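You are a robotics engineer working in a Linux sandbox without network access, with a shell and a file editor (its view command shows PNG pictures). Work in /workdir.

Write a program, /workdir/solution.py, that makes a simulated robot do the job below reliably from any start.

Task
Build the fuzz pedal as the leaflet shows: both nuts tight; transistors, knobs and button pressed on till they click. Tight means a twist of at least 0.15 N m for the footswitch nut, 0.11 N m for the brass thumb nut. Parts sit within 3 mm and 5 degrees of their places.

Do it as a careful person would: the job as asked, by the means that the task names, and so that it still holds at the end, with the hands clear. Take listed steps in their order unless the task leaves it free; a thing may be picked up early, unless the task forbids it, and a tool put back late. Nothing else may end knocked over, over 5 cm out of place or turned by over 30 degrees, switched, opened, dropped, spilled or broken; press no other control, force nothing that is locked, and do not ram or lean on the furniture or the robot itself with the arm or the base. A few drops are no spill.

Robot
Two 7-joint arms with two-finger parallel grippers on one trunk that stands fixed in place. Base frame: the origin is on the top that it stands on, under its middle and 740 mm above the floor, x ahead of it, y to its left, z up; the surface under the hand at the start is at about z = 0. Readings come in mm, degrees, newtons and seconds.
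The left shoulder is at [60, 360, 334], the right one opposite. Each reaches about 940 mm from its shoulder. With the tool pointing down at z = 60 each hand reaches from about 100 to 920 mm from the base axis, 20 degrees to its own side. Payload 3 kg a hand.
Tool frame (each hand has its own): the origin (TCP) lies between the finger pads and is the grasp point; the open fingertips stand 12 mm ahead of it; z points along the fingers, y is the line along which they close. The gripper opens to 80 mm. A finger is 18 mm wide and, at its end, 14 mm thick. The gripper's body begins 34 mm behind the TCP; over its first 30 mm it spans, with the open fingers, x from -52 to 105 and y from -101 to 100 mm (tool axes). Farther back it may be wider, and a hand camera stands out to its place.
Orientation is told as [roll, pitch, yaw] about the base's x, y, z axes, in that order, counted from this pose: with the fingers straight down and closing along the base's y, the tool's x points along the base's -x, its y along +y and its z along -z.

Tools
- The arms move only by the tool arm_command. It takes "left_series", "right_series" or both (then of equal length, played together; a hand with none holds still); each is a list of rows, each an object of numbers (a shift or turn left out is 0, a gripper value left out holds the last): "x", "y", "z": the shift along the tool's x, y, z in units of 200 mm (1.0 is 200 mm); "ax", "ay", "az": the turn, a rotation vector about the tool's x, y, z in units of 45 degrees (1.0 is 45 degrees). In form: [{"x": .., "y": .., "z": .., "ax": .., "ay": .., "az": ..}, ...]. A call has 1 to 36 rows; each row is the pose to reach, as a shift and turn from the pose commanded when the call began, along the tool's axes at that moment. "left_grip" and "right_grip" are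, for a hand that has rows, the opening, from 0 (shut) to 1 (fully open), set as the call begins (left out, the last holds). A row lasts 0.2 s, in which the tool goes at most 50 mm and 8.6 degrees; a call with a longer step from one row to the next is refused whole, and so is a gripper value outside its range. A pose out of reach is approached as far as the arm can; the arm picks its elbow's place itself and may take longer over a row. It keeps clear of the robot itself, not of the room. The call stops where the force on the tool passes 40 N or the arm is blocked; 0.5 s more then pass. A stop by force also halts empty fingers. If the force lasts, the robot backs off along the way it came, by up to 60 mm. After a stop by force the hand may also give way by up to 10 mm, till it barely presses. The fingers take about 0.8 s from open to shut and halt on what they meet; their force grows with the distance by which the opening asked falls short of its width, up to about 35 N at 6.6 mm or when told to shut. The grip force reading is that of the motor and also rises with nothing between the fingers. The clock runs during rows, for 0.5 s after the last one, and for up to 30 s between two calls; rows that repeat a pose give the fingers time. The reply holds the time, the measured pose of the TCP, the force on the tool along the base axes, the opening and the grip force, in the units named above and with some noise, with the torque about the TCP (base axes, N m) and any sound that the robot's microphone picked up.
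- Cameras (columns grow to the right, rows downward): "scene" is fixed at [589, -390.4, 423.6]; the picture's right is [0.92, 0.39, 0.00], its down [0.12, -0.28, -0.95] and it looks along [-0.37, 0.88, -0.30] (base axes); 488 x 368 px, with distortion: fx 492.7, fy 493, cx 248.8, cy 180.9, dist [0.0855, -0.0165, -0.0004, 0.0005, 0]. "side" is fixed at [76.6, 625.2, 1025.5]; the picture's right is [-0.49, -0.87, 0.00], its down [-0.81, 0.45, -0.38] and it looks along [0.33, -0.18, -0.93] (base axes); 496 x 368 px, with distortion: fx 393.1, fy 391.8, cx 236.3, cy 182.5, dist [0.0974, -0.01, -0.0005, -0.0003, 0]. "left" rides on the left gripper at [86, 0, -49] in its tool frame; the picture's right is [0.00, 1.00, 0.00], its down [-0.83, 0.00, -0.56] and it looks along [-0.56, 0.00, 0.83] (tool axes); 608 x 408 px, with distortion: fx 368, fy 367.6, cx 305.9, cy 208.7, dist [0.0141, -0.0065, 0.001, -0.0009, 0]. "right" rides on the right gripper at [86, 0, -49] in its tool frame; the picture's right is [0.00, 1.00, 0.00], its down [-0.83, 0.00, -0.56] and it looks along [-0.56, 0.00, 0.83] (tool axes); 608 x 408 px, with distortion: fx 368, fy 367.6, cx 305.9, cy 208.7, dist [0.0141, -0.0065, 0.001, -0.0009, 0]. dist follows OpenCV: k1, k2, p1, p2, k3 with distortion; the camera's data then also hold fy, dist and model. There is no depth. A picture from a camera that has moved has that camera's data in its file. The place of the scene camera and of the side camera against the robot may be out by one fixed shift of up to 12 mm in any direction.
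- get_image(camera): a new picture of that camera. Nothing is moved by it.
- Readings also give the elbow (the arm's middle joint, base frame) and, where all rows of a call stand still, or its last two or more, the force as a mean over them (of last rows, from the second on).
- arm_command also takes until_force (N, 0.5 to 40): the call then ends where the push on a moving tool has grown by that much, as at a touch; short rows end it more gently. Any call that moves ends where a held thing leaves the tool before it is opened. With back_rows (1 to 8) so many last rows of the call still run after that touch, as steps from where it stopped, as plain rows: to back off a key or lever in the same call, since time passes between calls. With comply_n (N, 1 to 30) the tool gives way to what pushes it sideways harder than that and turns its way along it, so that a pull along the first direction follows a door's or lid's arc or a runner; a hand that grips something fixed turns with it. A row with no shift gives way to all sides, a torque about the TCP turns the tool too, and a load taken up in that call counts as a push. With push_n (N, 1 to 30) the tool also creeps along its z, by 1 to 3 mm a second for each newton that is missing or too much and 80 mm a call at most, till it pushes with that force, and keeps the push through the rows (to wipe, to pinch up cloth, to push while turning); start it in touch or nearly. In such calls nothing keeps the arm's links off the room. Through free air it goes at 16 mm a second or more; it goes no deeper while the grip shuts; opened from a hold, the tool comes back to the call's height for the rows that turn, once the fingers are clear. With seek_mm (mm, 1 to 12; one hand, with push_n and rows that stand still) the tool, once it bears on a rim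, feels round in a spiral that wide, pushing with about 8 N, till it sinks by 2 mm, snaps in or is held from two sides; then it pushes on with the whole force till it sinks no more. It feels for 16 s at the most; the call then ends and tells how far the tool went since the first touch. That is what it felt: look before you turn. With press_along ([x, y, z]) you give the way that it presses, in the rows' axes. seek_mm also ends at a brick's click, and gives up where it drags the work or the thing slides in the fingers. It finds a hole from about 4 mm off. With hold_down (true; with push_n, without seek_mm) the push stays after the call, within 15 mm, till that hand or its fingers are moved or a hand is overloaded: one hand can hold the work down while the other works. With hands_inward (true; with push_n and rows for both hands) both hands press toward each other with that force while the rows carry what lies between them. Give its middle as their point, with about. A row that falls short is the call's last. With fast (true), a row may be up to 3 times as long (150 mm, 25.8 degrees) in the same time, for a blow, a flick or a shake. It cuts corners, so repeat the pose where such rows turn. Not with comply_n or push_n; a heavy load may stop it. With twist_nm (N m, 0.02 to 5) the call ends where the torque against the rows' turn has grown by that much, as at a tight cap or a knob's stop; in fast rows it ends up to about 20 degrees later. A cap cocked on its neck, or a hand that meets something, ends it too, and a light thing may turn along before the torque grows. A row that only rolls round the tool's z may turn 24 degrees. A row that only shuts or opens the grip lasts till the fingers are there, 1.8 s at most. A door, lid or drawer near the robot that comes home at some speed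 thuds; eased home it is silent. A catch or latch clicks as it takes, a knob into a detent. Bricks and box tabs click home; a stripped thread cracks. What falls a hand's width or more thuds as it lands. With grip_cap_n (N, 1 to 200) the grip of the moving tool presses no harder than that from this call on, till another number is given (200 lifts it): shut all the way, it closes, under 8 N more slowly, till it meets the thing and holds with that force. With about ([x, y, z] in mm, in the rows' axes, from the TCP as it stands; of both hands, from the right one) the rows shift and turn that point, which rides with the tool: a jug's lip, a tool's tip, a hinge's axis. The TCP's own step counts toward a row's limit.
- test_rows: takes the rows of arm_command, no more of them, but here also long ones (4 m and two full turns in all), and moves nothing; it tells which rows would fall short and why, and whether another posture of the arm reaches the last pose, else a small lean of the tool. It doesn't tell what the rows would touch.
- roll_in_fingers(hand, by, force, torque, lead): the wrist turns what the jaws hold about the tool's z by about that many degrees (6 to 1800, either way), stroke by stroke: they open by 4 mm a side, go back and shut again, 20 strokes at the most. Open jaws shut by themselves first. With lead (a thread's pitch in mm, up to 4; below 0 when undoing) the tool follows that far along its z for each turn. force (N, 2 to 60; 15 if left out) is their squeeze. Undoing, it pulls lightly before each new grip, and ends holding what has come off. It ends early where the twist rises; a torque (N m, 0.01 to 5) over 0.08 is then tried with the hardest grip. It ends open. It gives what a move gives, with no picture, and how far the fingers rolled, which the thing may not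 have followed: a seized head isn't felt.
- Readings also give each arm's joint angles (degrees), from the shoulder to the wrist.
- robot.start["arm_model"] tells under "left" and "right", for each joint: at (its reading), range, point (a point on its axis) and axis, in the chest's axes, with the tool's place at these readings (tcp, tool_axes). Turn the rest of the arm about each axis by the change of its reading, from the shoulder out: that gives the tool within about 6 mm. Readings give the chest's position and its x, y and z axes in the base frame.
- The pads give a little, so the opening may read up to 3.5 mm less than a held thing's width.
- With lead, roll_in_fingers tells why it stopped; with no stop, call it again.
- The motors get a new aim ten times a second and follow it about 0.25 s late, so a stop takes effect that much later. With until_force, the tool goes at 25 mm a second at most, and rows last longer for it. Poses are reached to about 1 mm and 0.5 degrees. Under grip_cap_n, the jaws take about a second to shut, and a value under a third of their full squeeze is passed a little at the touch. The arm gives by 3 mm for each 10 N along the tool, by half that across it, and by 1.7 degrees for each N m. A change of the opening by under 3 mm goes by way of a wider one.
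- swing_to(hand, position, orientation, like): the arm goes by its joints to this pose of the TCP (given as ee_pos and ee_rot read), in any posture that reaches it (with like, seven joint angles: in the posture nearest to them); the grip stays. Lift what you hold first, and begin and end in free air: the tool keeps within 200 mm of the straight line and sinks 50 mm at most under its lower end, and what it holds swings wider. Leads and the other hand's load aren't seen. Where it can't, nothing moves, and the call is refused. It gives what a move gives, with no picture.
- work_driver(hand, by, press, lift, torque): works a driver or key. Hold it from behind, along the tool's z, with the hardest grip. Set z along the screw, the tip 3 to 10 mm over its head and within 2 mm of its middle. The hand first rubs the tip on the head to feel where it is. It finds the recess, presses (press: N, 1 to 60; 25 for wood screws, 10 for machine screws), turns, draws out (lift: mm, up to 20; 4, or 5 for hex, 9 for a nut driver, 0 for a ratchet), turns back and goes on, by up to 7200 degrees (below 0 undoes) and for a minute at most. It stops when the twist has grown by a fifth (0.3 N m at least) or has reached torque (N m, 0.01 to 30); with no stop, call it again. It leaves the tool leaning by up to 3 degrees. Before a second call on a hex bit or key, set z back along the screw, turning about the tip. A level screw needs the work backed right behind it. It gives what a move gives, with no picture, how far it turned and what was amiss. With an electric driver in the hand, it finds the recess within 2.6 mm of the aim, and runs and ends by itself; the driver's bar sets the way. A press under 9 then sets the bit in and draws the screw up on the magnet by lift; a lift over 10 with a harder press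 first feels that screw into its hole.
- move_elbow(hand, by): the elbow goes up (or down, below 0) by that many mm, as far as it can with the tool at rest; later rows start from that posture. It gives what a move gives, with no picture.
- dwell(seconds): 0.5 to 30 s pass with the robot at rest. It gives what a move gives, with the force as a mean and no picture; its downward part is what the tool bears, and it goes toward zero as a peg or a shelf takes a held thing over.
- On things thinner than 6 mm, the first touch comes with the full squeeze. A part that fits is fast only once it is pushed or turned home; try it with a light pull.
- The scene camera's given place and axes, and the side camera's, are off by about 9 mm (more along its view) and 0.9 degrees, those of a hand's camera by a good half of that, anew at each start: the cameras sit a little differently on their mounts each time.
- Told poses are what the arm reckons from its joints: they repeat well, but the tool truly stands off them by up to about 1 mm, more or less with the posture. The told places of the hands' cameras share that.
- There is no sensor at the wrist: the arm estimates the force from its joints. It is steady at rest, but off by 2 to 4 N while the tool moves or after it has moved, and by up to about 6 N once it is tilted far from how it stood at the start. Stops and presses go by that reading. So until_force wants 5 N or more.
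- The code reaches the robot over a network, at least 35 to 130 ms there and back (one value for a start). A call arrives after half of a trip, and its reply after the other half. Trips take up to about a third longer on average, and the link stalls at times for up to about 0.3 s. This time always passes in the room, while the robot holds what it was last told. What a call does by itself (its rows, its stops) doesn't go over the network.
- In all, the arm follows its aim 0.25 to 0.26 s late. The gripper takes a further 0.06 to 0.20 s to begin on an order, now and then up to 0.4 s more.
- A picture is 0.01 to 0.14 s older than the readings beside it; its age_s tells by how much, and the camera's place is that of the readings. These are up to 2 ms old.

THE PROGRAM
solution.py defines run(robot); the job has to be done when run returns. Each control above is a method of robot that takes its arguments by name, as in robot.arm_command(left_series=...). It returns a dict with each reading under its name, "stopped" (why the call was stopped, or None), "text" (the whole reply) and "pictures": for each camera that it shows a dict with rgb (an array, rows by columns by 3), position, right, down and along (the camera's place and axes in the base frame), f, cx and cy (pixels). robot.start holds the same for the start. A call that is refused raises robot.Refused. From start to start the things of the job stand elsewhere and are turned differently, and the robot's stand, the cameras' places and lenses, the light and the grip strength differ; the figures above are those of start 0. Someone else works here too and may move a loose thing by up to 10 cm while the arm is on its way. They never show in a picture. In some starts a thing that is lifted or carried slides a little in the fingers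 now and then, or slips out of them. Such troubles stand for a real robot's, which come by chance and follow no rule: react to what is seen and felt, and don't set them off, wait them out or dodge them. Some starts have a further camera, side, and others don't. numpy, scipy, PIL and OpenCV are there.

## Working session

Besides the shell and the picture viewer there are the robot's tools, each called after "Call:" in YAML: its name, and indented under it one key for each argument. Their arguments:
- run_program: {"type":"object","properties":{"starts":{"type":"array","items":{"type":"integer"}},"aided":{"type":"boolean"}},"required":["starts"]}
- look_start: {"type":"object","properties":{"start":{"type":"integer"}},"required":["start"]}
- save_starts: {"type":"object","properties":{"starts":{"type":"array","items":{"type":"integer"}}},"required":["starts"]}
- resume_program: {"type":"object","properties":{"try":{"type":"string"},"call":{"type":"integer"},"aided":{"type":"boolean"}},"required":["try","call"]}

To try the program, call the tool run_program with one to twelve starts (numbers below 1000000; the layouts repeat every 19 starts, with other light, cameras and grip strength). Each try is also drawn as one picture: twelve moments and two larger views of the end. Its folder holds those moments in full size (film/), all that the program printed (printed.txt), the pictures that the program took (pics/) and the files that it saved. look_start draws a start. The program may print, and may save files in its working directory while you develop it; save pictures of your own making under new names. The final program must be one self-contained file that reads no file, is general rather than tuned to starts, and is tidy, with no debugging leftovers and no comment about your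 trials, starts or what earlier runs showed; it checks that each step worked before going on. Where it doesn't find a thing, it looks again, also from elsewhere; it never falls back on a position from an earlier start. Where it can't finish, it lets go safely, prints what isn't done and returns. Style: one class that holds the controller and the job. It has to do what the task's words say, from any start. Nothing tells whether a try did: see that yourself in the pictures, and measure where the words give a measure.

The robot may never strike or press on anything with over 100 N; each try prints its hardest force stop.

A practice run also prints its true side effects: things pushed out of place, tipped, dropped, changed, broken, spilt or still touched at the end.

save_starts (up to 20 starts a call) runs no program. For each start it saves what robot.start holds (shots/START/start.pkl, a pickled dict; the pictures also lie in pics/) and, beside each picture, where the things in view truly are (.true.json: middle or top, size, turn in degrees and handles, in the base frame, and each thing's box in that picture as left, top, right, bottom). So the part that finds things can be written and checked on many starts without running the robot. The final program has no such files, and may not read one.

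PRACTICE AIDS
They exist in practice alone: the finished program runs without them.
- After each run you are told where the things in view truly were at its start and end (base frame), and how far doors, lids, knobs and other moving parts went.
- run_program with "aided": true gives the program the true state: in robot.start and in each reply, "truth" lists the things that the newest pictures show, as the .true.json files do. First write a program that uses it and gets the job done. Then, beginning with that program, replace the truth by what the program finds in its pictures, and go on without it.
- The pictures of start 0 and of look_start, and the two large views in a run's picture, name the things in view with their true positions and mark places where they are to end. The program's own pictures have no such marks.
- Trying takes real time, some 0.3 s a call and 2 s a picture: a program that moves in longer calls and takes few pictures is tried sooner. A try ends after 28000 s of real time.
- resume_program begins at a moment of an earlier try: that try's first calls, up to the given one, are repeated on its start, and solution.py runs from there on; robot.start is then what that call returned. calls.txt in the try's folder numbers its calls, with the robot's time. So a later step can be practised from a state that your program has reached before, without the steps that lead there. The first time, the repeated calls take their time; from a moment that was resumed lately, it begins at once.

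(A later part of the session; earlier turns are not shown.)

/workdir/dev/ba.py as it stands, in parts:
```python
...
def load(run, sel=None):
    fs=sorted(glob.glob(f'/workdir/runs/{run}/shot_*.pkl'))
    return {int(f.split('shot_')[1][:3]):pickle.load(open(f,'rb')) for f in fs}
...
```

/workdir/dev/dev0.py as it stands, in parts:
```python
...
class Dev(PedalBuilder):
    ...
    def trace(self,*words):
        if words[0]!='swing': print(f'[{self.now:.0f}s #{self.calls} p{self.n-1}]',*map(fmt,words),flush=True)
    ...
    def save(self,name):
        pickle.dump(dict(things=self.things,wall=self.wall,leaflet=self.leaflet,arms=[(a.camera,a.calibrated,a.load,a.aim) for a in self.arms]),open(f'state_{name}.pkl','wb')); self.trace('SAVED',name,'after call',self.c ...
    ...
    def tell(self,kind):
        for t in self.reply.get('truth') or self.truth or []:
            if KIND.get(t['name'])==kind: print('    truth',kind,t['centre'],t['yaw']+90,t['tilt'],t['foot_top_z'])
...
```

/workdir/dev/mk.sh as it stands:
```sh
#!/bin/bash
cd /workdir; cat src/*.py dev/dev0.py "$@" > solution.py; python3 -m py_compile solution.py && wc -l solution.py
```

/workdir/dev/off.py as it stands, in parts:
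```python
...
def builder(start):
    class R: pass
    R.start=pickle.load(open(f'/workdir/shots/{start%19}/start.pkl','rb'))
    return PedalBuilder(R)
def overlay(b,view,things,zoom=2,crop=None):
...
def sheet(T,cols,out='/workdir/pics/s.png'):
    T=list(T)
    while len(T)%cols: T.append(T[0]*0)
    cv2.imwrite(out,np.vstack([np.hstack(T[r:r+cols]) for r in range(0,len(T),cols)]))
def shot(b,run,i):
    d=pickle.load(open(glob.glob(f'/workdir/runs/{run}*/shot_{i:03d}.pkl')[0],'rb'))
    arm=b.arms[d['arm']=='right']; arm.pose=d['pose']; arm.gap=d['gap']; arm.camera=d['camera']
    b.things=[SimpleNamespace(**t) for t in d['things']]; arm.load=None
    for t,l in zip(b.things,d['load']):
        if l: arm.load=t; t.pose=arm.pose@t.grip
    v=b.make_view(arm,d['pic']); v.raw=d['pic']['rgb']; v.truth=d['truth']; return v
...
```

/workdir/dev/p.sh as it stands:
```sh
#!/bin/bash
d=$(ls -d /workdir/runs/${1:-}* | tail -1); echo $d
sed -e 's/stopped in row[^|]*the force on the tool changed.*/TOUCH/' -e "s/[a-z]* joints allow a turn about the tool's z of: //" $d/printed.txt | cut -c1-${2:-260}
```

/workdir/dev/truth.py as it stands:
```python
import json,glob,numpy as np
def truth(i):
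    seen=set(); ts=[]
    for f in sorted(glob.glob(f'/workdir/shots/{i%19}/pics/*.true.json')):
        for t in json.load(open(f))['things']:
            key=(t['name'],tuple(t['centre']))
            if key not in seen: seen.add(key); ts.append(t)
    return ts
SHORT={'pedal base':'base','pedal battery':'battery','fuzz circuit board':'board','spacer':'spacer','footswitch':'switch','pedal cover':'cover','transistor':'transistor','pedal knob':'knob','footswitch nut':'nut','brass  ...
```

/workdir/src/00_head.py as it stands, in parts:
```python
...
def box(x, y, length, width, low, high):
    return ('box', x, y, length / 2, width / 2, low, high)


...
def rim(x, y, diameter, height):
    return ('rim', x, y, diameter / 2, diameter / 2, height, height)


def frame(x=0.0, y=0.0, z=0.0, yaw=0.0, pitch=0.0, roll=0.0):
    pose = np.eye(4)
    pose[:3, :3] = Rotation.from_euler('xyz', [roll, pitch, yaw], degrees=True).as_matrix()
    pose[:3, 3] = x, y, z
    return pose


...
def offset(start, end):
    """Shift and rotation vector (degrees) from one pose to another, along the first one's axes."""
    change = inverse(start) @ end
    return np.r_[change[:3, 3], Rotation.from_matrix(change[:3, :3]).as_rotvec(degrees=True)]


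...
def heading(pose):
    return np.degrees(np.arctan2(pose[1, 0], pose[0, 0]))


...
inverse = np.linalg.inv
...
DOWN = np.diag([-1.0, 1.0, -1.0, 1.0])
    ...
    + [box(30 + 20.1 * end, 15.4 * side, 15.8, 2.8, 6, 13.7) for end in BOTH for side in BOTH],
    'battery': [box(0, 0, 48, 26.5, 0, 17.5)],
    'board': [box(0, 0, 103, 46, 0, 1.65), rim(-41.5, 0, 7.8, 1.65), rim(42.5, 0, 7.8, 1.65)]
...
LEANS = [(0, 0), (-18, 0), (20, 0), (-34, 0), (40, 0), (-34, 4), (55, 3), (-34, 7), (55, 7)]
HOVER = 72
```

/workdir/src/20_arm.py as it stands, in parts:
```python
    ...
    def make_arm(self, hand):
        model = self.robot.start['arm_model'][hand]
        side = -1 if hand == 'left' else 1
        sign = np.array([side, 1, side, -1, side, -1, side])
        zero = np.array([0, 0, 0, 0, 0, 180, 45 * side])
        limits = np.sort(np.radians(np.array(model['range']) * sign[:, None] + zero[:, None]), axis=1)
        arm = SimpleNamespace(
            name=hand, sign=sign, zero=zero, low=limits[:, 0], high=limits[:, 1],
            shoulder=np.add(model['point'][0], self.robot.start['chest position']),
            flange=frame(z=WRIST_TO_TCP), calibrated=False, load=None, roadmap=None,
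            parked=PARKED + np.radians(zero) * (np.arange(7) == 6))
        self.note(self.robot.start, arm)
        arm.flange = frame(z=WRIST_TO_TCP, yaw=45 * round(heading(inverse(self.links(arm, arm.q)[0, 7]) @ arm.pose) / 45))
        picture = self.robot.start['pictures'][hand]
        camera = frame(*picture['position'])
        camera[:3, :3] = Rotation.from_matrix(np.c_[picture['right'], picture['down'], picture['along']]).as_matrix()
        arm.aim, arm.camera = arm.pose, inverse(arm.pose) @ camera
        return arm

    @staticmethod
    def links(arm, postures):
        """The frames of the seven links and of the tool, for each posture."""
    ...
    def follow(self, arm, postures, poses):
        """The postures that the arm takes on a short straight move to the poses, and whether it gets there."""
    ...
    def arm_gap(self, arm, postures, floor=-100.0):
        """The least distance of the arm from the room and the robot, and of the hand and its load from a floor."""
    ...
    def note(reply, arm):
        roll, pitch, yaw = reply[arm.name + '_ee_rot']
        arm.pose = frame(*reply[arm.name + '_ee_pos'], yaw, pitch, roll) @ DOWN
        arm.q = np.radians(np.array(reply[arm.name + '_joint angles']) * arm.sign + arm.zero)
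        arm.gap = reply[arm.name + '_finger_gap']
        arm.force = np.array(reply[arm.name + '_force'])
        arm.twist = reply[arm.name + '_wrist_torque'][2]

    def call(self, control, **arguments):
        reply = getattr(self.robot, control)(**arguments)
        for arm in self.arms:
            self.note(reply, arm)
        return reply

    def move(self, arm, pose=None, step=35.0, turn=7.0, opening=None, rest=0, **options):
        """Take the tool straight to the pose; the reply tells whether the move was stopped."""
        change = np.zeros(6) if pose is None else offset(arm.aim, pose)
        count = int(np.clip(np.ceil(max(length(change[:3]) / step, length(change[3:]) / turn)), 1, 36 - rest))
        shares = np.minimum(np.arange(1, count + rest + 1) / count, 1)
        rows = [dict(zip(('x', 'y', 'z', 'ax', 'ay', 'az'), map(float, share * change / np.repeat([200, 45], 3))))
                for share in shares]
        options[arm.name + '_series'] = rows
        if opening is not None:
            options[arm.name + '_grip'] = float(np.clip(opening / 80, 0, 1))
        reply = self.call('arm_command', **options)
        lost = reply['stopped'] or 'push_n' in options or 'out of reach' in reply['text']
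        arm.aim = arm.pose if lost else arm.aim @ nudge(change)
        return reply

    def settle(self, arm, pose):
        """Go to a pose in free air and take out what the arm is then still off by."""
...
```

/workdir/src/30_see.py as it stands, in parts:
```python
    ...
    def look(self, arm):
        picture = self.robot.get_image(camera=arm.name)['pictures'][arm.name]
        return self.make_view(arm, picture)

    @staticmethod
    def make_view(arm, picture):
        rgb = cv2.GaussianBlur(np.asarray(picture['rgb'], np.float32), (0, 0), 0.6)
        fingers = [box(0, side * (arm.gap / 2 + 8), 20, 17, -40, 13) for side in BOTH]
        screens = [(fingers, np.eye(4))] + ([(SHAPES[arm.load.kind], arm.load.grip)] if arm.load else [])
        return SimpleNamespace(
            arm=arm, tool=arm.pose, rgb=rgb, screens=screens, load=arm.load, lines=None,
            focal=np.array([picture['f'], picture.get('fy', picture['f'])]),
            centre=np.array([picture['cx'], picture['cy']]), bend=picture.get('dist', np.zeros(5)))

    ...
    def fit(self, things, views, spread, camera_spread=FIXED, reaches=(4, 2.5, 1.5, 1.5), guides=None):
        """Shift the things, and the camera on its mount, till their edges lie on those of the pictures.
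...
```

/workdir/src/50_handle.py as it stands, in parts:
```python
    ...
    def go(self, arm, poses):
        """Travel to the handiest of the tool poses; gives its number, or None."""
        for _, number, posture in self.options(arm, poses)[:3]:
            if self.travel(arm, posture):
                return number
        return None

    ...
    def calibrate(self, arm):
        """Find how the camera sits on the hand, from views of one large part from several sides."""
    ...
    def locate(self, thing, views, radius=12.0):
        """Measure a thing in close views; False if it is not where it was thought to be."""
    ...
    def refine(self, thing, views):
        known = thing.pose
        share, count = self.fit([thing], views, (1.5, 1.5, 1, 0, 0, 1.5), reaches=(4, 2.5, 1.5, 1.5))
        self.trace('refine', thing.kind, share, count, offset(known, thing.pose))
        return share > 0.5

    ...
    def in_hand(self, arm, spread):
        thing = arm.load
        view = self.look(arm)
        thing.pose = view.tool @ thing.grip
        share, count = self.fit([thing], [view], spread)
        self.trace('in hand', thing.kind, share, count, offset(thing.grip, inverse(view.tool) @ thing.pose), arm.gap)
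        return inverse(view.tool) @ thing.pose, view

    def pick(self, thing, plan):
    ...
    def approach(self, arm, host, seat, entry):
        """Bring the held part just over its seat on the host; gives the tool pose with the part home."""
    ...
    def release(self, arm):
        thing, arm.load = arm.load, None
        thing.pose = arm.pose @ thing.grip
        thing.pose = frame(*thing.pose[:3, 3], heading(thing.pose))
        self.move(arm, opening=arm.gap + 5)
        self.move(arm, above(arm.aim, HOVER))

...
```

View /workdir/pics/s.png

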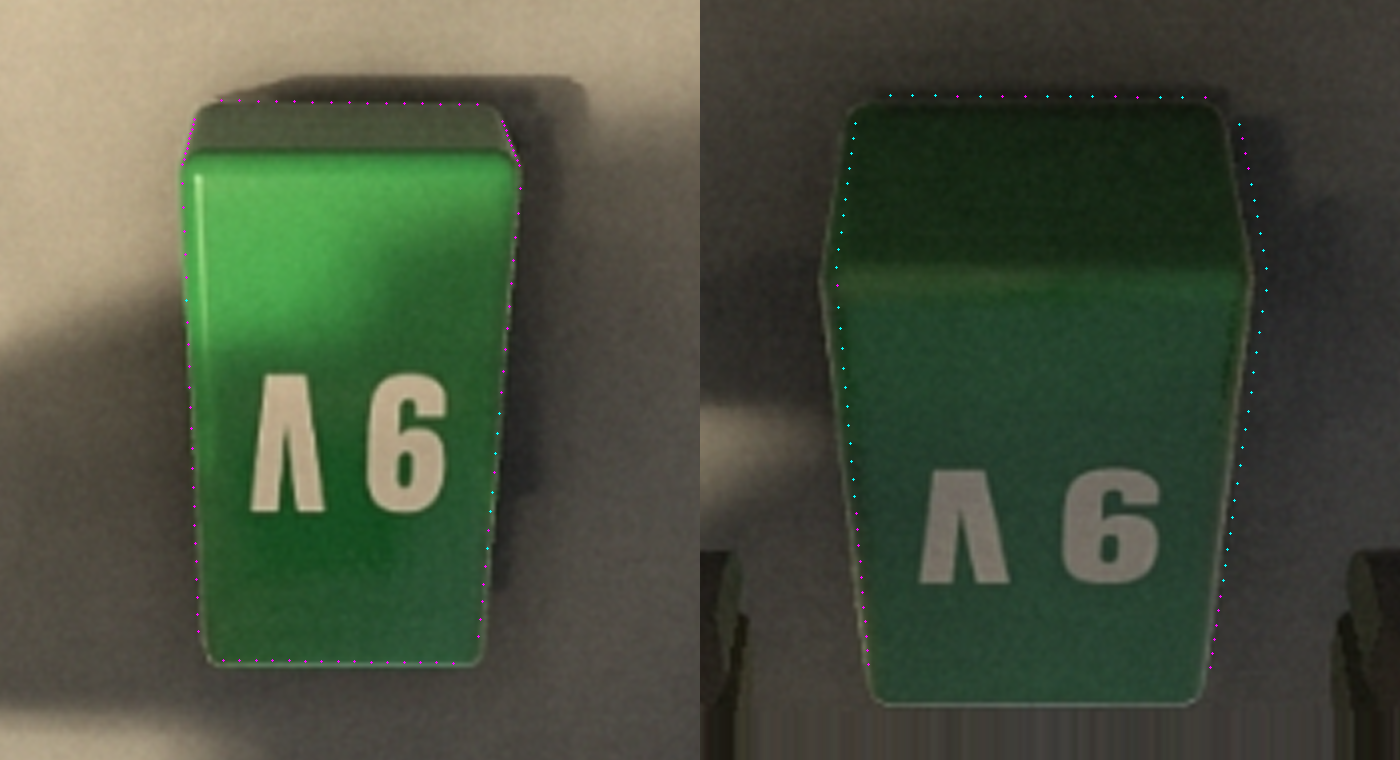

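```bash
cd /workdir; cat > dev/t7.py <<'E'
exec(open('/workdir/dev/off.py').read())
b=builder(7); nom=b.arms[1].camera
for i in range(0,45):
    d=pickle.load(open(f'/workdir/runs/009_start7/shot_{i:03d}.pkl','rb')); p=d['pic']
    c=frame(*p['position']); c[:3,:3]=Rotation.from_matrix(np.c_[p['right'],p['down'],p['along']]).as_matrix()
    print(i,offset(d['pose'],c@inverse(nom)),p.get('age_s'))
print(p.keys(), p['position'],p['right'])
E
python3 dev/t7.py
```

```text
0 [-0.62 -0.09  0.04  0.05  0.03 -0.06] 0.045
1 [-0.23 -0.32  0.43  0.07  0.05  0.02] 0.026
2 [ 0.81 -0.49  0.04  0.06 -0.02  0.  ] 0.036
3 [-0.08 -1.37 -0.05  0.08  0.08 -0.01] 0.03
4 [ 0.45 -1.39 -0.17  0.05  0.05 -0.02] 0.038
5 [-0.36 -0.13  0.41  0.04  0.08 -0.04] 0.045
6 [ 0.34 -0.55  0.1   0.03  0.03 -0.04] 0.032
7 [ 0.41 -0.48 -0.08  0.04 -0.02 -0.04] 0.028
8 [ 0.54 -0.43 -0.02  0.04  0.02 -0.04] 0.046
9 [ 0.81 -0.57  0.08  0.08  0.02 -0.03] 0.055
10 [ 0.1  -0.16  0.16  0.1  -0.02 -0.06] 0.044
11 [ 0.38  0.12 -0.02  0.11  0.12 -0.06] 0.037
12 [-0.49  0.21 -0.2   0.1   0.   -0.07] 0.034
13 [-0.16  0.09 -0.02 -0.   -0.01 -0.06] 0.042
14 [-0.24 -0.21 -0.31  0.07 -0.01 -0.03] 0.042
15 [ 0.05  0.1  -0.35  0.02 -0.07 -0.03] 0.03
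16 [-0.19 -0.09 -0.23  0.09 -0.02 -0.02] 0.03
17 [-0.07 -0.26  0.1   0.02 -0.   -0.06] 0.026
18 [ 0.05  0.11  0.07  0.08 -0.05  0.03] 0.036
19 [-0.17  0.21 -0.03  0.05  0.05  0.01] 0.037
20 [-0.16  0.13  0.14  0.03  0.03  0.01] 0.04
21 [-0.26  0.44  0.01  0.02  0.01 -0.01] 0.054
22 [ 0.13  0.12  0.01  0.08  0.01 -0.08] 0.049
23 [-0.07 -0.04  0.21  0.06  0.04 -0.07] 0.038
24 [-0.23  0.19 -0.1   0.06  0.   -0.06] 0.029
25 [-0.37 -0.17 -0.2   0.09 -0.03 -0.04] 0.042
26 [-0.15 -0.09 -0.12  0.08 -0.05 -0.03] 0.048
27 [ 0.34  0.11 -0.37  0.02  0.02 -0.03] 0.038
28 [-0.14  0.1  -0.26  0.02  0.03 -0.  ] 0.036
29 [-0.35  0.15  0.27  0.09  0.01 -0.03] 0.037
30 [-0.18 -0.07  0.18  0.07 -0.01  0.01] 0.056
31 [-0.5  -0.32 -0.07  0.05  0.03 -0.04] 0.033
32 [-0.61 -0.07  0.34  0.07 -0.04 -0.03] 0.053
33 [-0.49  0.   -0.25  0.08  0.04 -0.03] 0.054
34 [-0.7  -0.03 -0.66  0.05  0.02 -0.06] 0.053
35 [ 0.28 -0.23 -0.22  0.05 -0.08  0.08] 0.027
36 [ 0.47 -0.26 -0.19  0.08  0.01 -0.02] 0.04
37 [ 0.37 -0.31 -0.2   0.03  0.    0.02] 0.045
38 [ 0.2   0.04 -0.14  0.07  0.04 -0.01] 0.035
39 [ 0.04 -0.19 -0.34  0.07  0.04 -0.03] 0.055
40 [-0.57  0.02 -0.33  0.09  0.01 -0.03] 0.055
41 [-0.33 -0.18 -0.05  0.1   0.   -0.  ] 0.025
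42 [-0.03 -0.09 -0.32  0.08  0.02 -0.  ] 0.043
43 [-0.18 -0.2  -0.05  0.07  0.07  0.05] 0.055
44 [-0.41  0.07 -0.17  0.02  0.02  0.  ] 0.024
dict_keys(['position', 'right', 'down', 'along', 'f', 'cx', 'cy', 'fy', 'dist', 'model', 'age_s', 'rgb']) [297.5 138.5 168.2] [-0.25  0.97  0.  ]
```

```bash
cd /workdir; python3 - <<'E'
p='src/30_see.py'; s=open(p).read()
s=s.replace("""    @staticmethod
    def make_view(arm, picture):
""","""    @staticmethod
    def told_camera(picture):
        pose = frame(*picture['position'])
        pose[:3, :3] = Rotation.from_matrix(np.c_[picture['right'], picture['down'], picture['along']]).as_matrix()
        return pose

    def make_view(self, arm, picture):
""")
s=s.replace("arm=arm, tool=arm.pose, rgb=rgb, screens=screens, load=arm.load, lines=None,","arm=arm, tool=self.told_camera(picture) @ inverse(arm.mount), rgb=rgb, screens=screens, load=arm.load, lines=None,")
open(p,'w').write(s)
p='src/20_arm.py'; s=open(p).read()
a=s.index("        picture = self.robot.start['pictures'][hand]"); e=s.index("        return arm\n")
s=s[:a]+"""        arm.aim = arm.pose
        arm.camera = arm.mount = inverse(arm.pose) @ self.told_camera(self.robot.start['pictures'][hand])
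"""+s[e:]
open(p,'w').write(s)
E
cat > dev/t7.py <<'E'
exec(open('/workdir/dev/off.py').read())
b=builder(7); R=b.arms[1]
for use in (0,1):
    V=[]
    for i in range(6):
        v=shot(b,'009',i)
        if not use: v.tool=R.pose
        V.append(v)
    W=[]
    for i in (6,7,10,11,14,15,22,23):
        v=shot(b,'009',i); v.things=b.things
        if not use: v.tool=R.pose
        W.append(v)
    shot(b,'009',6); t=[x for x in b.things if x.kind=='cover'][0]
    print(b.fit([t],V,(2,2,1,0,0,1),(2,2,2,.5,.5,.5),(6,4,3,2,1.5,1.5)),offset(R.mount,R.camera),t.pose[:3,3],heading(t.pose))
    p=t.pose
    for v in V:
        t.pose=p; print('  ',b.fit([t],[v],(2,2,0,0,0,1)),offset(p,t.pose))
    for v,k in zip(W,'battery battery base base board board transistor transistor'.split()):
        b.things=v.things; t=[x for x in b.things if x.kind==k][0]; t.pose[2,3]=0
        print(k,b.fit([t],[v],(3,3,0,0,0,2),reaches=(8,5,3,2,1.5,1.5)),t.pose[:3,3],round(heading(t.pose),2))
E
python3 dev/t7.py
```

```text
(np.float32(0.93350875), 1791) [-2.03 -7.2   4.11  0.43 -0.33  0.47] [347.51 287.49  -0.03] 173.09171888596654
   (np.float32(0.94221497), 340) [ 0.02  0.04  0.   -0.    0.   -0.09]
   (np.float32(0.98268396), 231) [ 0.32  0.18  0.   -0.    0.    0.06]
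   (np.float32(0.97600013), 323) [-0.08 -0.06 -0.   -0.    0.    0.06]
   (np.float32(0.9861111), 216) [ 0.11  0.02  0.   -0.    0.   -0.04]
   (np.float32(0.9558824), 340) [-0.06  0.03 -0.    0.   -0.    0.07]
   (np.float32(0.90882355), 340) [-0.01 -0.09 -0.   -0.    0.    0.06]
battery (np.float32(0.924437), 96) [238.13 137.02  -0.  ] -62.48
battery (np.float32(0.90123457), 81) [237.74 136.01  -0.  ] -62.8
base (np.float32(0.857297), 747) [397.06 163.79   0.  ] 14.27
base (np.float32(0.69189316), 414) [397.44 163.07   0.  ] 14.38
board (np.float32(0.91742086), 635) [250.34  36.25   0.  ] 1.26
board (np.float32(0.8289472), 614) [250.58  36.08   0.  ] 1.23
transistor (np.float32(0.91803277), 61) [229.98 264.35   0.  ] 23.0
transistor (np.float32(0.8021798), 61) [231.07 264.5    0.  ] 23.0
(np.float32(0.851901), 1791) [-0.77 -6.83  2.77  0.31 -0.46  0.52] [347.36 288.06   1.63] 173.01070772412356
   (np.float32(0.9380156), 340) [ 0.01 -0.1   0.   -0.    0.   -0.  ]
   (np.float32(0.978355), 231) [-0.05  0.28 -0.    0.   -0.    0.09]
   (np.float32(0.9741398), 323) [ 0.02 -0.05 -0.   -0.   -0.    0.02]
   (np.float32(0.9861111), 216) [-0.15 -0.1  -0.   -0.    0.   -0.03]
   (np.float32(0.9470588), 340) [ 0.29  0.19  0.    0.   -0.    0.13]
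   (np.float32(0.82058823), 340) [ 0.56  0.32 -0.   -0.   -0.    0.12]
battery (np.float32(0.67373496), 96) [238.48 137.41   0.  ] -62.7
battery (np.float32(0.6564761), 96) [237.99 137.13   0.  ] -62.27
base (np.float32(0.6180791), 750) [396.84 164.69   0.  ] 14.12
base (np.float32(0.45113546), 414) [396.63 164.01   0.  ] 14.28
board (np.float32(0.5730484), 636) [251.26  36.69   0.  ] 1.33
board (np.float32(0.45578003), 615) [251.3   37.01   0.  ] 1.46
transistor (np.float32(0.93442625), 61) [229.94 265.34   0.  ] 23.0
transistor (np.float32(0.6290768), 61) [231.93 265.73   0.  ] 23.0
```

```bash
cd /workdir; cat > dev/e10.py <<'E'
def run(robot):
    b=Dev(robot); L,R=b.arms; arm=R
    b.leaflet=frame(516,176,0,1)
    def probe():
        p0=arm.pose
        for k in range(4):
            r=robot.get_image(camera='right'); c=b.told_camera(r['pictures']['right'])@inverse(arm.mount)
            if 'right_ee_pos' in r: b.note(r,arm)
            print('  ',r.get('t'),offset(p0,arm.pose),offset(p0,c),offset(arm.aim,arm.pose))
            if k: b.call('dwell',seconds=0.5)
        return r
    for yaw in (0,90,180):
        b.go(R,[frame(350,150,150,yaw)@DOWN]); print('swing',yaw); r=probe()
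        b.move(R,frame(30,0,-40)@arm.aim); print('move'); probe()
    print(r['text'], list(r))
E
dev/mk.sh dev/e10.py
```

```text
963 solution.py
```

Call:
run_program:
  starts: [7]
  aided: true

```text
start 7: the program ran to its end; ended at 33 s after 49 calls; force stops 0; side effects: none; picture: runs/019_start7/film.png
truly, at the start (base frame, mm): pedal base middle [396.0, 163.0, 29.0], turned -75.0 degrees; pedal battery middle [237.0, 137.0, 9.0], turned -152.0 degrees; fuzz circuit board middle [250.0, 36.0, 18.0], turned -88.0 degrees; spacer middle [337.0, -62.0, 9.0], turned -91.0 degrees; spacer middle [150.0, -6.0, 9.0], turned 130.0 degrees; footswitch middle [455.0, 50.0, 25.0], turned 74.0 degrees; pedal cover middle [347.0, 288.0, 22.0], turned 84.0 degrees; transistor middle [229.0, 264.0, 8.0], turned -97.0 degrees; pedal knob middle [258.0, 198.0, 8.0], turned 38.0 degrees; transistor middle [330.0, 28.0, 8.0], turned -139.0 degrees; pedal knob middle [175.0, 314.0, 8.0], turned -80.0 degrees; footswitch nut middle [89.0, 228.0, 5.0], turned 80.0 degrees; brass thumb nut middle [372.0, 363.0, 6.0], turned -13.0 degrees; footswitch button middle [436.0, 357.0, 6.0], turned 138.0 degrees; pedal leaflet middle [613.0, 176.0, 133.0], turned -89.0 degrees; switch tip middle [436.0, -135.0, 9.0], turned -90.0 degrees
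truly, at the end (base frame, mm): pedal base middle [396.0, 163.0, 29.0], turned -75.0 degrees; pedal battery middle [237.0, 137.0, 9.0], turned -152.0 degrees; fuzz circuit board middle [250.0, 36.0, 18.0], turned -88.0 degrees; spacer middle [337.0, -62.0, 9.0], turned -91.0 degrees; spacer middle [150.0, -6.0, 9.0], turned 130.0 degrees; footswitch middle [455.0, 50.0, 25.0], turned 74.0 degrees; pedal cover middle [347.0, 288.0, 22.0], turned 84.0 degrees; transistor middle [229.0, 264.0, 8.0], turned -97.0 degrees; pedal knob middle [258.0, 198.0, 8.0], turned 38.0 degrees; transistor middle [330.0, 28.0, 8.0], turned -139.0 degrees; pedal knob middle [175.0, 314.0, 8.0], turned -80.0 degrees; footswitch nut middle [89.0, 228.0, 5.0], turned 80.0 degrees; brass thumb nut middle [372.0, 363.0, 6.0], turned -13.0 degrees; footswitch button middle [436.0, 357.0, 6.0], turned 138.0 degrees; pedal leaflet middle [613.0, 176.0, 133.0], turned -89.0 degrees; control knob middle [366.0, -135.0, 8.0], turned -90.0 degrees
.   -0.23  0.22  0.04 -0.12  0.04] [ 0.6 -0.2 -0.2  0.2 -0.1  0.1]
[12s #9 p-1]   > dwell {'seconds': 0.5} None | 
swing 90
   None [ 0.  0.  0.  0.  0. -0.] [-0.69 -0.44 -0.41  0.03  0.03 -0.02] [ 0.1 -0.2 -0.3  0.1  0.1 -0. ]
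   None [ 0.  0.  0.  0.  0. -0.] [-0.69 -0.48 -0.41  0.03  0.03  0.01] [ 0.1 -0.2 -0.3  0.1  0.1 -0. ]
[16s #11 p-1]   > dwell {'seconds': 0.5} None | 
   None [-0.   0.   0.2 -0.1  0.   0.1] [-0.68 -0.47 -0.2   0.02  0.04  0.08] [ 0.1 -0.2 -0.1 -0.   0.1  0.1]
[17s #12 p-1]   > dwell {'seconds': 0.5} None | 
   None [-0.1  0.   0.1 -0.1  0.   0.1] [-0.79 -0.47 -0.21  0.02  0.03  0.07] [ 0.  -0.2 -0.2 -0.   0.1  0.1]
[18s #13 p-1]   > dwell {'seconds': 0.5} None | 
move
   None [ 0.  0.  0.  0. -0.  0.] [-0.75 -0.6   0.06  0.08  0.07 -0.05] [-0.3 -0.5 -0.  -0.   0.1  0.1]
   None [ 0.  0.  0.  0. -0.  0.] [-0.66 -0.53  0.24  0.09  0.06 -0.03] [-0.3 -0.5 -0.  -0.   0.1  0.1]
[20s #15 p-1]   > dwell {'seconds': 0.5} None | 
   None [ 0.2  0.4  0.3  0.1 -0.  -0. ] [-0.68 -0.27  0.21  0.14  0.04 -0.03] [-0.1 -0.1  0.3  0.1  0.1  0.1]
[21s #16 p-1]   > dwell {'seconds': 0.5} None | 
   None [ 0.2  0.4  0.3  0.1 -0.  -0. ] [-0.68 -0.27  0.21  0.14  0.04 -0.03] [-0.1 -0.1  0.3  0.1  0.1  0.1]
[22s #17 p-1]   > dwell {'seconds': 0.5} None | 
swing 180
   None [ 0.  0.  0.  0. -0.  0.] [-0.24 -1.47 -0.14  0.09  0.04 -0.02] [-0.4 -0.1 -0.  -0.2 -0.2 -0.1]
   None [ 0.  0.  0.  0. -0.  0.] [-0.25 -1.49 -0.15  0.09  0.03 -0.01] [-0.4 -0.1 -0.  -0.2 -0.2 -0.1]
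[26s #19 p-1]   > dwell {'seconds': 0.5} None | 
   None [ 0.1  0.  -0.1  0.  -0.   0.1] [-0.04 -1.42 -0.14  0.09  0.04  0.08] [-0.3 -0.1 -0.1 -0.2 -0.2 -0. ]
[27s #20 p-1]   > dwell {'seconds': 0.5} None | 
   None [ 0.1  0.  -0.1  0.  -0.   0.1] [-0.04 -1.42 -0.14  0.09  0.04  0.08] [-0.3 -0.1 -0.1 -0.2 -0.2 -0. ]
[28s #21 p-1]   > dwell {'seconds': 0.5} None | 
move
   None [ 0.  0.  0. -0. -0.  0.] [-0.6  -1.21  0.07  0.07  0.08 -0.02] [ 0.3  0.1  0.1 -0.2 -0.3 -0. ]
   None [ 0.  0.  0. -0. -0.  0.] [-0.58 -1.13  0.1   0.07  0.1  -0.  ] [ 0.3  0.1  0.1 -0.2 -0.3 -0. ]
[31s #23 p-1]   > dwell {'seconds': 0.5} None | 
   None [-0.2  0.3 -0.1  0.   0.1  0. ] [-0.73 -1.03 -0.02  0.08  0.15 -0.01] [ 0.1  0.4 -0.  -0.2 -0.2 -0. ]
[32s #24 p-1]   > dwell {'seconds': 0.5} None | 
   None [-0.2  0.3 -0.1  0.   0.1  0. ] [-0.74 -1.02 -0.03  0.07  0.15 -0.01] [ 0.1  0.4 -0.  -0.2 -0.2 -0. ]
[33s #25 p-1]   > dwell {'seconds': 0.5} None | 
taken ['stopped', 'text', 'taken', 'truth', 'pictures']
```

```bash
cd /workdir; dev/p.sh 019 400 | grep -v dwell
```

```text
/workdir/runs/019_start7
swing 0
   None [ 0.  0.  0.  0. -0.  0.] [ 0.27  0.13 -0.04  0.03  0.05 -0.02] [-0.3 -0.  -0.   0.3 -0.2  0.1]
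   None [ 0.  0.  0.  0. -0.  0.] [ 0.68  0.3  -0.01 -0.01  0.06 -0.04] [-0.3 -0.  -0.   0.3 -0.2  0.1]
   None [ 0.5  0.3 -0.2 -0.1  0.1 -0. ] [ 0.38  0.07 -0.01 -0.08  0.06 -0.04] [ 0.2  0.3 -0.2  0.2 -0.1  0.1]
   None [ 0.5  0.3 -0.2 -0.1  0.1 -0. ] [ 0.38  0.07 -0.   -0.08  0.07 -0.04] [ 0.2  0.3 -0.2  0.2 -0.1  0.1]
move
   None [0. 0. 0. 0. 0. 0.] [-0.05 -0.13  0.32  0.08 -0.05  0.02] [ 0.4  0.1 -0.2  0.2  0.  -0. ]
   None [0. 0. 0. 0. 0. 0.] [-0.06 -0.24  0.4   0.07 -0.07  0.03] [ 0.4  0.1 -0.2  0.2  0.  -0. ]
   None [ 0.1 -0.3  0.   0.  -0.1  0.1] [-0.   -0.23  0.22  0.04 -0.12  0.04] [ 0.5 -0.2 -0.2  0.2 -0.1  0.1]
   None [ 0.2 -0.3  0.   0.  -0.1  0.1] [-0.   -0.23  0.22  0.04 -0.12  0.04] [ 0.6 -0.2 -0.2  0.2 -0.1  0.1]
swing 90
   None [ 0.  0.  0.  0.  0. -0.] [-0.69 -0.44 -0.41  0.03  0.03 -0.02] [ 0.1 -0.2 -0.3  0.1  0.1 -0. ]
   None [ 0.  0.  0.  0.  0. -0.] [-0.69 -0.48 -0.41  0.03  0.03  0.01] [ 0.1 -0.2 -0.3  0.1  0.1 -0. ]
   None [-0.   0.   0.2 -0.1  0.   0.1] [-0.68 -0.47 -0.2   0.02  0.04  0.08] [ 0.1 -0.2 -0.1 -0.   0.1  0.1]
   None [-0.1  0.   0.1 -0.1  0.   0.1] [-0.79 -0.47 -0.21  0.02  0.03  0.07] [ 0.  -0.2 -0.2 -0.   0.1  0.1]
move
   None [ 0.  0.  0.  0. -0.  0.] [-0.75 -0.6   0.06  0.08  0.07 -0.05] [-0.3 -0.5 -0.  -0.   0.1  0.1]
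   None [ 0.  0.  0.  0. -0.  0.] [-0.66 -0.53  0.24  0.09  0.06 -0.03] [-0.3 -0.5 -0.  -0.   0.1  0.1]
   None [ 0.2  0.4  0.3  0.1 -0.  -0. ] [-0.68 -0.27  0.21  0.14  0.04 -0.03] [-0.1 -0.1  0.3  0.1  0.1  0.1]
   None [ 0.2  0.4  0.3  0.1 -0.  -0. ] [-0.68 -0.27  0.21  0.14  0.04 -0.03] [-0.1 -0.1  0.3  0.1  0.1  0.1]
swing 180
   None [ 0.  0.  0.  0. -0.  0.] [-0.24 -1.47 -0.14  0.09  0.04 -0.02] [-0.4 -0.1 -0.  -0.2 -0.2 -0.1]
   None [ 0.  0.  0.  0. -0.  0.] [-0.25 -1.49 -0.15  0.09  0.03 -0.01] [-0.4 -0.1 -0.  -0.2 -0.2 -0.1]
   None [ 0.1  0.  -0.1  0.  -0.   0.1] [-0.04 -1.42 -0.14  0.09  0.04  0.08] [-0.3 -0.1 -0.1 -0.2 -0.2 -0. ]
   None [ 0.1  0.  -0.1  0.  -0.   0.1] [-0.04 -1.42 -0.14  0.09  0.04  0.08] [-0.3 -0.1 -0.1 -0.2 -0.2 -0. ]
move
   None [ 0.  0.  0. -0. -0.  0.] [-0.6  -1.21  0.07  0.07  0.08 -0.02] [ 0.3  0.1  0.1 -0.2 -0.3 -0. ]
   None [ 0.  0.  0. -0. -0.  0.] [-0.58 -1.13  0.1   0.07  0.1  -0.  ] [ 0.3  0.1  0.1 -0.2 -0.3 -0. ]
   None [-0.2  0.3 -0.1  0.   0.1  0. ] [-0.73 -1.03 -0.02  0.08  0.15 -0.01] [ 0.1  0.4 -0.  -0.2 -0.2 -0. ]
   None [-0.2  0.3 -0.1  0.   0.1  0. ] [-0.74 -1.02 -0.03  0.07  0.15 -0.01] [ 0.1  0.4 -0.  -0.2 -0.2 -0. ]
taken ['stopped', 'text', 'taken', 'truth', 'pictures']
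```

```bash
cd /workdir; python3 - <<'E'
p='src/30_see.py'; s=open(p).read()
s=s.replace("""    @staticmethod
    def told_camera(picture):
        pose = frame(*picture['position'])
        pose[:3, :3] = Rotation.from_matrix(np.c_[picture['right'], picture['down'], picture['along']]).as_matrix()
        return pose

    def make_view(self, arm, picture):
""","""    @staticmethod
    def make_view(arm, picture):
""")
s=s.replace("tool=self.told_camera(picture) @ inverse(arm.mount),","tool=arm.pose,")
open(p,'w').write(s)
p='src/20_arm.py'; s=open(p).read()
a=s.index("        arm.aim = arm.pose\n        arm.camera = arm.mount"); e=s.index("        return arm\n")
s=s[:a]+"""        picture = self.robot.start['pictures'][hand]
        camera = frame(*picture['position'])
        camera[:3, :3] = Rotation.from_matrix(np.c_[picture['right'], picture['down'], picture['along']]).as_matrix()
        arm.aim, arm.camera = arm.pose, inverse(arm.pose) @ camera
"""+s[e:]
open(p,'w').write(s)
p='src/00_head.py'; s=open(p).read()
s=s.replace("box(0, 0, 48, 26.5, 0, 17.5)","box(0, 0, 48.5, 26.5, 0, 17.5)")
open(p,'w').write(s)
E
cat >> src/50_handle.py <<'E'

    def insert(self, arm, home, short):
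        """Lower the held part till it is at most so far short of home, trying close by where it meets a rim."""
        centre = arm.aim[:3, 3] - arm.pose[:3, 3]
        for x, y in PECKS:
            if x or y:
                self.settle(arm, frame(z=height + 2.5) @ home @ frame(x, y))
            self.move(arm, frame(z=home[2, 3] - arm.pose[2, 3] - 3) @ arm.aim, step=5, until_force=7)
            height = arm.pose[2, 3] - home[2, 3]
            self.trace('down', offset(home, arm.pose), arm.force)
            if height < short:
                return True
        return False

    def roll_room(self, arm, posture):
        """How far the tool can roll back and forth from a posture, in degrees."""
        pose, room = self.links(arm, posture)[0, 7], []
        for way in (-1, 1):
            turned, now = 0, posture
            while abs(turned) < 360:
                tool = pose @ frame(yaw=turned + 10 * way)
                now, reached = self.follow(arm, now, tool)
                if not reached[0] or np.abs(now[0, 6]) > 2.75 or self.arm_gap(arm, now)[0] < 12:
                    break
                turned += 10 * way
            room.append(turned)
        return room

    def roll(self, arm, angle, sink=0.0, **options):
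        """Roll the tool about its own axis while it sinks."""
        count = int(np.ceil(abs(angle) / 23))
        rows = [{'z': sink / 200 * share, 'az': angle / 45 * share} for share in np.arange(1, count + 1) / count]
E
python3 - <<'E'
p='/workdir/src/50_handle.py'; s=open(p).read()
s=s[:s.index("    def roll(self, arm, angle")].rstrip()+"\n"
open(p,'w').write(s)
p='/workdir/src/00_head.py'; s=open(p).read()
s=s.replace("HOVER = 72\n","PECKS = [(0, 0), (1, 0), (-1, 0), (0, 1), (0, -1), (1.4, 1), (-1.4, -1), (1.4, -1), (-1.4, 1), (2.2, 0), (-2.2, 0)]\nHOVER = 72\n")
open(p,'w').write(s)
E
cat > dev/e6.py <<'E'

def run(robot):
    b=Dev(robot); L,R=b.arms; t0=time.time(); b.arms_ok=[R]
    b.leaflet=frame(516,176,0,1)
    b.things=[SimpleNamespace(kind=k,pose=frame(x,y,0,a)) for k,x,y,a in [('base', 396.0, 163.0, 15.0), ('battery', 237.0, 137.0, -62.0), ('board', 250.0, 36.0, 2.0), ('spacer', 337.0, -62.0, -1.0), ('spacer', 150.0, -6.0, 220.0), ('footswitch', 455.0, 50.0, 164.0), ('cover', 347.0, 288.0, 174.0), ('transistor', 229.0, 264.0, -7.0), ('knob', 258.0, 198.0, 128.0), ('transistor', 330.0, 28.0, -49.0), ('knob', 175.0, 314.0, 10.0), ('footswitch nut', 89.0, 228.0, 170.0), ('thumb nut', 372.0, 363.0, 77.0), ('button', 436.0, 357.0, 228.0)]]
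    get=lambda k:[t for t in b.things if t.kind==k]
    base,=get('base'); board,=get('board'); cover,=get('cover')
    b.calibrate(R)
    for thing,host,seat,entry in [(get('battery')[0],base,frame(30,0,6),8),(board,base,frame(27.5,0,26),31),(get('transistor')[0],board,frame(-17.5,13.5,1.65),4.5),(get('transistor')[1],board,frame(-17.5,-13.5,1.65),4.5),
           (get('spacer')[0],base,frame(-14,0,27.65),16.5),(get('spacer')[1],base,frame(70,0,27.65),29.5),(get('footswitch')[0],base,frame(-62,0,18),7),(get('cover')[0],base,frame(0,0,6),62)]:
        plan=b.plan(thing,[host.pose@seat]); arm=plan.arm
        print('====',thing.kind,arm.name,plan.cost,time.time()-t0)
        if not b.pick(thing,plan): return
        home=b.approach(arm,host,seat,entry); b.save(thing.kind+str(b.calls))
        if not b.insert(arm,home,3 if thing.kind=='transistor' else 2): return
        if thing.kind=='transistor':
            b.look(arm); b.tell(thing.kind)
            b.move(arm,rest=6,push_n=20); b.trace('pushed',offset(home,arm.pose),arm.force); b.in_hand(arm,(1,1,1,1,1,1))
        b.release(arm); v=b.look(arm); thing.pose=host.pose@seat; b.refine(thing,[v]); print(offset(host.pose@seat,thing.pose)); b.tell(thing.kind); b.tell('base')
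    b.save('cover')
E
dev/mk.sh dev/e6.py
```

```text
993 solution.py
```

Call:
run_program:
  starts: [7]
  aided: true

```text
start 7: the program ran to its end; ended at 76 s after 65 calls; force stops 0; side effects: fz battery is still touched; picture: runs/020_start7/film.png
truly, at the start (base frame, mm): pedal base middle [396.0, 163.0, 29.0], turned -75.0 degrees; pedal battery middle [237.0, 137.0, 9.0], turned -152.0 degrees; fuzz circuit board middle [250.0, 36.0, 18.0], turned -88.0 degrees; spacer middle [337.0, -62.0, 9.0], turned -91.0 degrees; spacer middle [150.0, -6.0, 9.0], turned 130.0 degrees; footswitch middle [455.0, 50.0, 25.0], turned 74.0 degrees; pedal cover middle [347.0, 288.0, 22.0], turned 84.0 degrees; transistor middle [229.0, 264.0, 8.0], turned -97.0 degrees; pedal knob middle [258.0, 198.0, 8.0], turned 38.0 degrees; transistor middle [330.0, 28.0, 8.0], turned -139.0 degrees; pedal knob middle [175.0, 314.0, 8.0], turned -80.0 degrees; footswitch nut middle [89.0, 228.0, 5.0], turned 80.0 degrees; brass thumb nut middle [372.0, 363.0, 6.0], turned -13.0 degrees; footswitch button middle [436.0, 357.0, 6.0], turned 138.0 degrees; pedal leaflet middle [613.0, 176.0, 133.0], turned -89.0 degrees; switch tip middle [436.0, -135.0, 9.0], turned -90.0 degrees
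truly, at the end (base frame, mm): pedal base middle [397.0, 164.0, 29.0], turned -75.0 degrees; pedal battery middle [427.0, 172.0, 23.0], turned -75.0 degrees; fuzz circuit board middle [250.0, 36.0, 18.0], turned -88.0 degrees; spacer middle [337.0, -62.0, 9.0], turned -91.0 degrees; spacer middle [150.0, -6.0, 9.0], turned 130.0 degrees; footswitch middle [455.0, 50.0, 25.0], turned 74.0 degrees; pedal cover middle [347.0, 288.0, 22.0], turned 84.0 degrees; transistor middle [229.0, 264.0, 8.0], turned -97.0 degrees; pedal knob middle [258.0, 198.0, 8.0], turned 38.0 degrees; transistor middle [330.0, 28.0, 8.0], turned -139.0 degrees; pedal knob middle [175.0, 314.0, 8.0], turned -80.0 degrees; footswitch nut middle [89.0, 228.0, 5.0], turned 80.0 degrees; brass thumb nut middle [372.0, 363.0, 6.0], turned -13.0 degrees; footswitch button middle [436.0, 357.0, 6.0], turned 138.0 degrees; pedal leaflet middle [613.0, 176.0, 133.0], turned -89.0 degrees; control knob middle [366.0, -135.0, 8.0], turned -90.0 degrees
the force on the tool changed by as much as was asked; the commanded pose now lies on the row's line, as far along as the tool got | right joints allow a turn about the tool's z of: [110.0, -280.0] / stopped in row 2 (right hand): the force on the tool changed by as much as was asked; the commanded pose now lies on the row's line, as far along as the tool got
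[66s #54 p11] down [-2.08 -1.85 -7.94 -0.   -0.2  -0.01] [-1.6 -2.   2.5]
[68s #56 p11]   > arm_command {'until_force': 7} stopped in row 3 (right hand): the force on the tool changed by as much as was asked; the commanded pose now lies on the row's line, as far along as the tool got | right joints allow a turn about the tool's z of: [110.0, -280.0] / stopped in row 3 (right hand): the force on the tool changed by as much as was asked; the commanded pose now lies on the row's line, as far along as the tool got
[68s #56 p11] down [ 1.24 -1.1  -7.34 -0.1   0.3  -0.12] [-0.9 -3.2  3.4]
[69s #58 p11]   > arm_command {'until_force': 7} stopped in row 3 (right hand): the force on the tool changed by as much as was asked; the commanded pose now lies on the row's line, as far along as the tool got | right joints allow a turn about the tool's z of: [110.0, -280.0] / stopped in row 3 (right hand): the force on the tool changed by as much as was asked; the commanded pose now lies on the row's line, as far along as the tool got
[69s #58 p11] down [-1.34  0.51 -7.34 -0.   -0.2  -0.11] [-0.7 -3.3  2. ]
[72s #61 p11]   > arm_command {'until_force': 7} stopped in row 2 (right hand): the force on the tool changed by as much as was asked; the commanded pose now lies on the row's line, as far along as the tool got | right joints allow a turn about the tool's z of: [110.0, -280.0] / stopped in row 2 (right hand): the force on the tool changed by as much as was asked; the commanded pose now lies on the row's line, as far along as the tool got
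[72s #61 p11] down [ 1.6  -0.08 -7.24  0.    0.3  -0.22] [-1.5 -1.6  1.8]
[76s #65 p11]   > arm_command {'until_force': 7} stopped in row 3 (right hand): the force on the tool changed by as much as was asked; the commanded pose now lies on the row's line, as far along as the tool got | right joints allow a turn about the tool's z of: [110.0, -280.0] / stopped in row 3 (right hand): the force on the tool changed by as much as was asked; the commanded pose now lies on the row's line, as far along as the tool got
[76s #65 p11] down [-2.16  0.09 -7.24  0.1  -0.2  -0.21] [-1.7 -3.2  2.3]
```

```bash
cd /workdir; dev/p.sh 020 200 | grep -v "in hand\|calibration"
```

```text
/workdir/runs/020_start7
[23s #14 p5] calibrated right 0.92 [-2.06 -7.59  3.98  0.33 -0.31  0.38]
==== battery right 2.855691350378617 20.62053656578064
[30s #17 p6] locate battery 0.92 98 [ 0.72  0.64  0.1   0.   -0.   -0.59]
[32s #19 p7] refine battery 0.81 196 [ 0.15 -0.41 -0.44 -0.   -0.   -0.05]
[34s #21 p7] gripped [ 0.24 -0.34  0.16  0.1   0.1   0.05] 26.00 [-2.  -3.4  2.7]
[44s #28 p10] locate base 0.86 759 [ 0.76  0.43  0.03 -0.   -0.   -0.69]
[45s #30 p11] refine base 0.61 1171 [ 0.02 -0.   -0.01 -0.    0.    0.01]
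[47s #32 p11] over [ -0.48  -0.01 -11.64   0.    -0.    -0.31]
[47s #32 p11] SAVED battery32 after call 32
[48s #33 p11]   > arm_command {'until_force': 7} TOUCH
[48s #33 p11] down [-0.48 -0.   -9.64 -0.1  -0.   -0.31] [-1.8 -2.2  1.9]
[50s #35 p11]   > arm_command {'until_force': 7} TOUCH
[50s #35 p11] down [ 1.04  0.08 -9.44 -0.    0.1   0.08] [-2.4 -3.   1.3]
[53s #39 p11]   > arm_command {'until_force': 7} TOUCH
[53s #39 p11] down [-1.82  0.38 -9.14  0.1   0.3   0.18] [-0.8 -3.   1.6]
[56s #42 p11]   > arm_command {'until_force': 7} TOUCH
[56s #42 p11] down [-0.22  0.58 -8.74 -0.1  -0.2   0.09] [-0.5 -3.4  1.2]
[59s #46 p11]   > arm_command {'until_force': 7} TOUCH
[59s #46 p11] down [-0.84 -1.43 -8.64 -0.2  -0.1   0.19] [-0.8 -2.1  2.4]
[62s #50 p11]   > arm_command {'until_force': 7} TOUCH
[62s #50 p11] down [ 1.15  2.07 -8.34 -0.3   0.2  -0.11] [-0.8 -4.2  2.9]
[66s #54 p11]   > arm_command {'until_force': 7} TOUCH
[66s #54 p11] down [-2.08 -1.85 -7.94 -0.   -0.2  -0.01] [-1.6 -2.   2.5]
[68s #56 p11]   > arm_command {'until_force': 7} TOUCH
[68s #56 p11] down [ 1.24 -1.1  -7.34 -0.1   0.3  -0.12] [-0.9 -3.2  3.4]
[69s #58 p11]   > arm_command {'until_force': 7} TOUCH
[69s #58 p11] down [-1.34  0.51 -7.34 -0.   -0.2  -0.11] [-0.7 -3.3  2. ]
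[72s #61 p11]   > arm_command {'until_force': 7} TOUCH
[72s #61 p11] down [ 1.6  -0.08 -7.24  0.    0.3  -0.22] [-1.5 -1.6  1.8]
[76s #65 p11]   > arm_command {'until_force': 7} TOUCH
[76s #65 p11] down [-2.16  0.09 -7.24  0.1  -0.2  -0.21] [-1.7 -3.2  2.3]
```

```bash
cd /workdir; cat > dev/t7.py <<'E'
exec(open('/workdir/dev/off.py').read())
b=builder(7); T=[]
for i in (10,11):
    v=shot(b,'020',i); ts=[x for x in b.things if x.kind in('base','battery')]
    if i==10: b.locate(ts[0],[v])
    im=overlay(b,v,ts,3); T.append(im[:,500:1350])
sheet(T,2)
E
python3 dev/t7.py; ls runs/020_start7/film
```

```text
00_0s.png
01_7s.png
02_16s.png
03_29s.png
04_34s.png
05_43s.png
06_48s.png
07_53s.png
08_59s.png
09_70s.png
10_76s.png
11_76s.png
```

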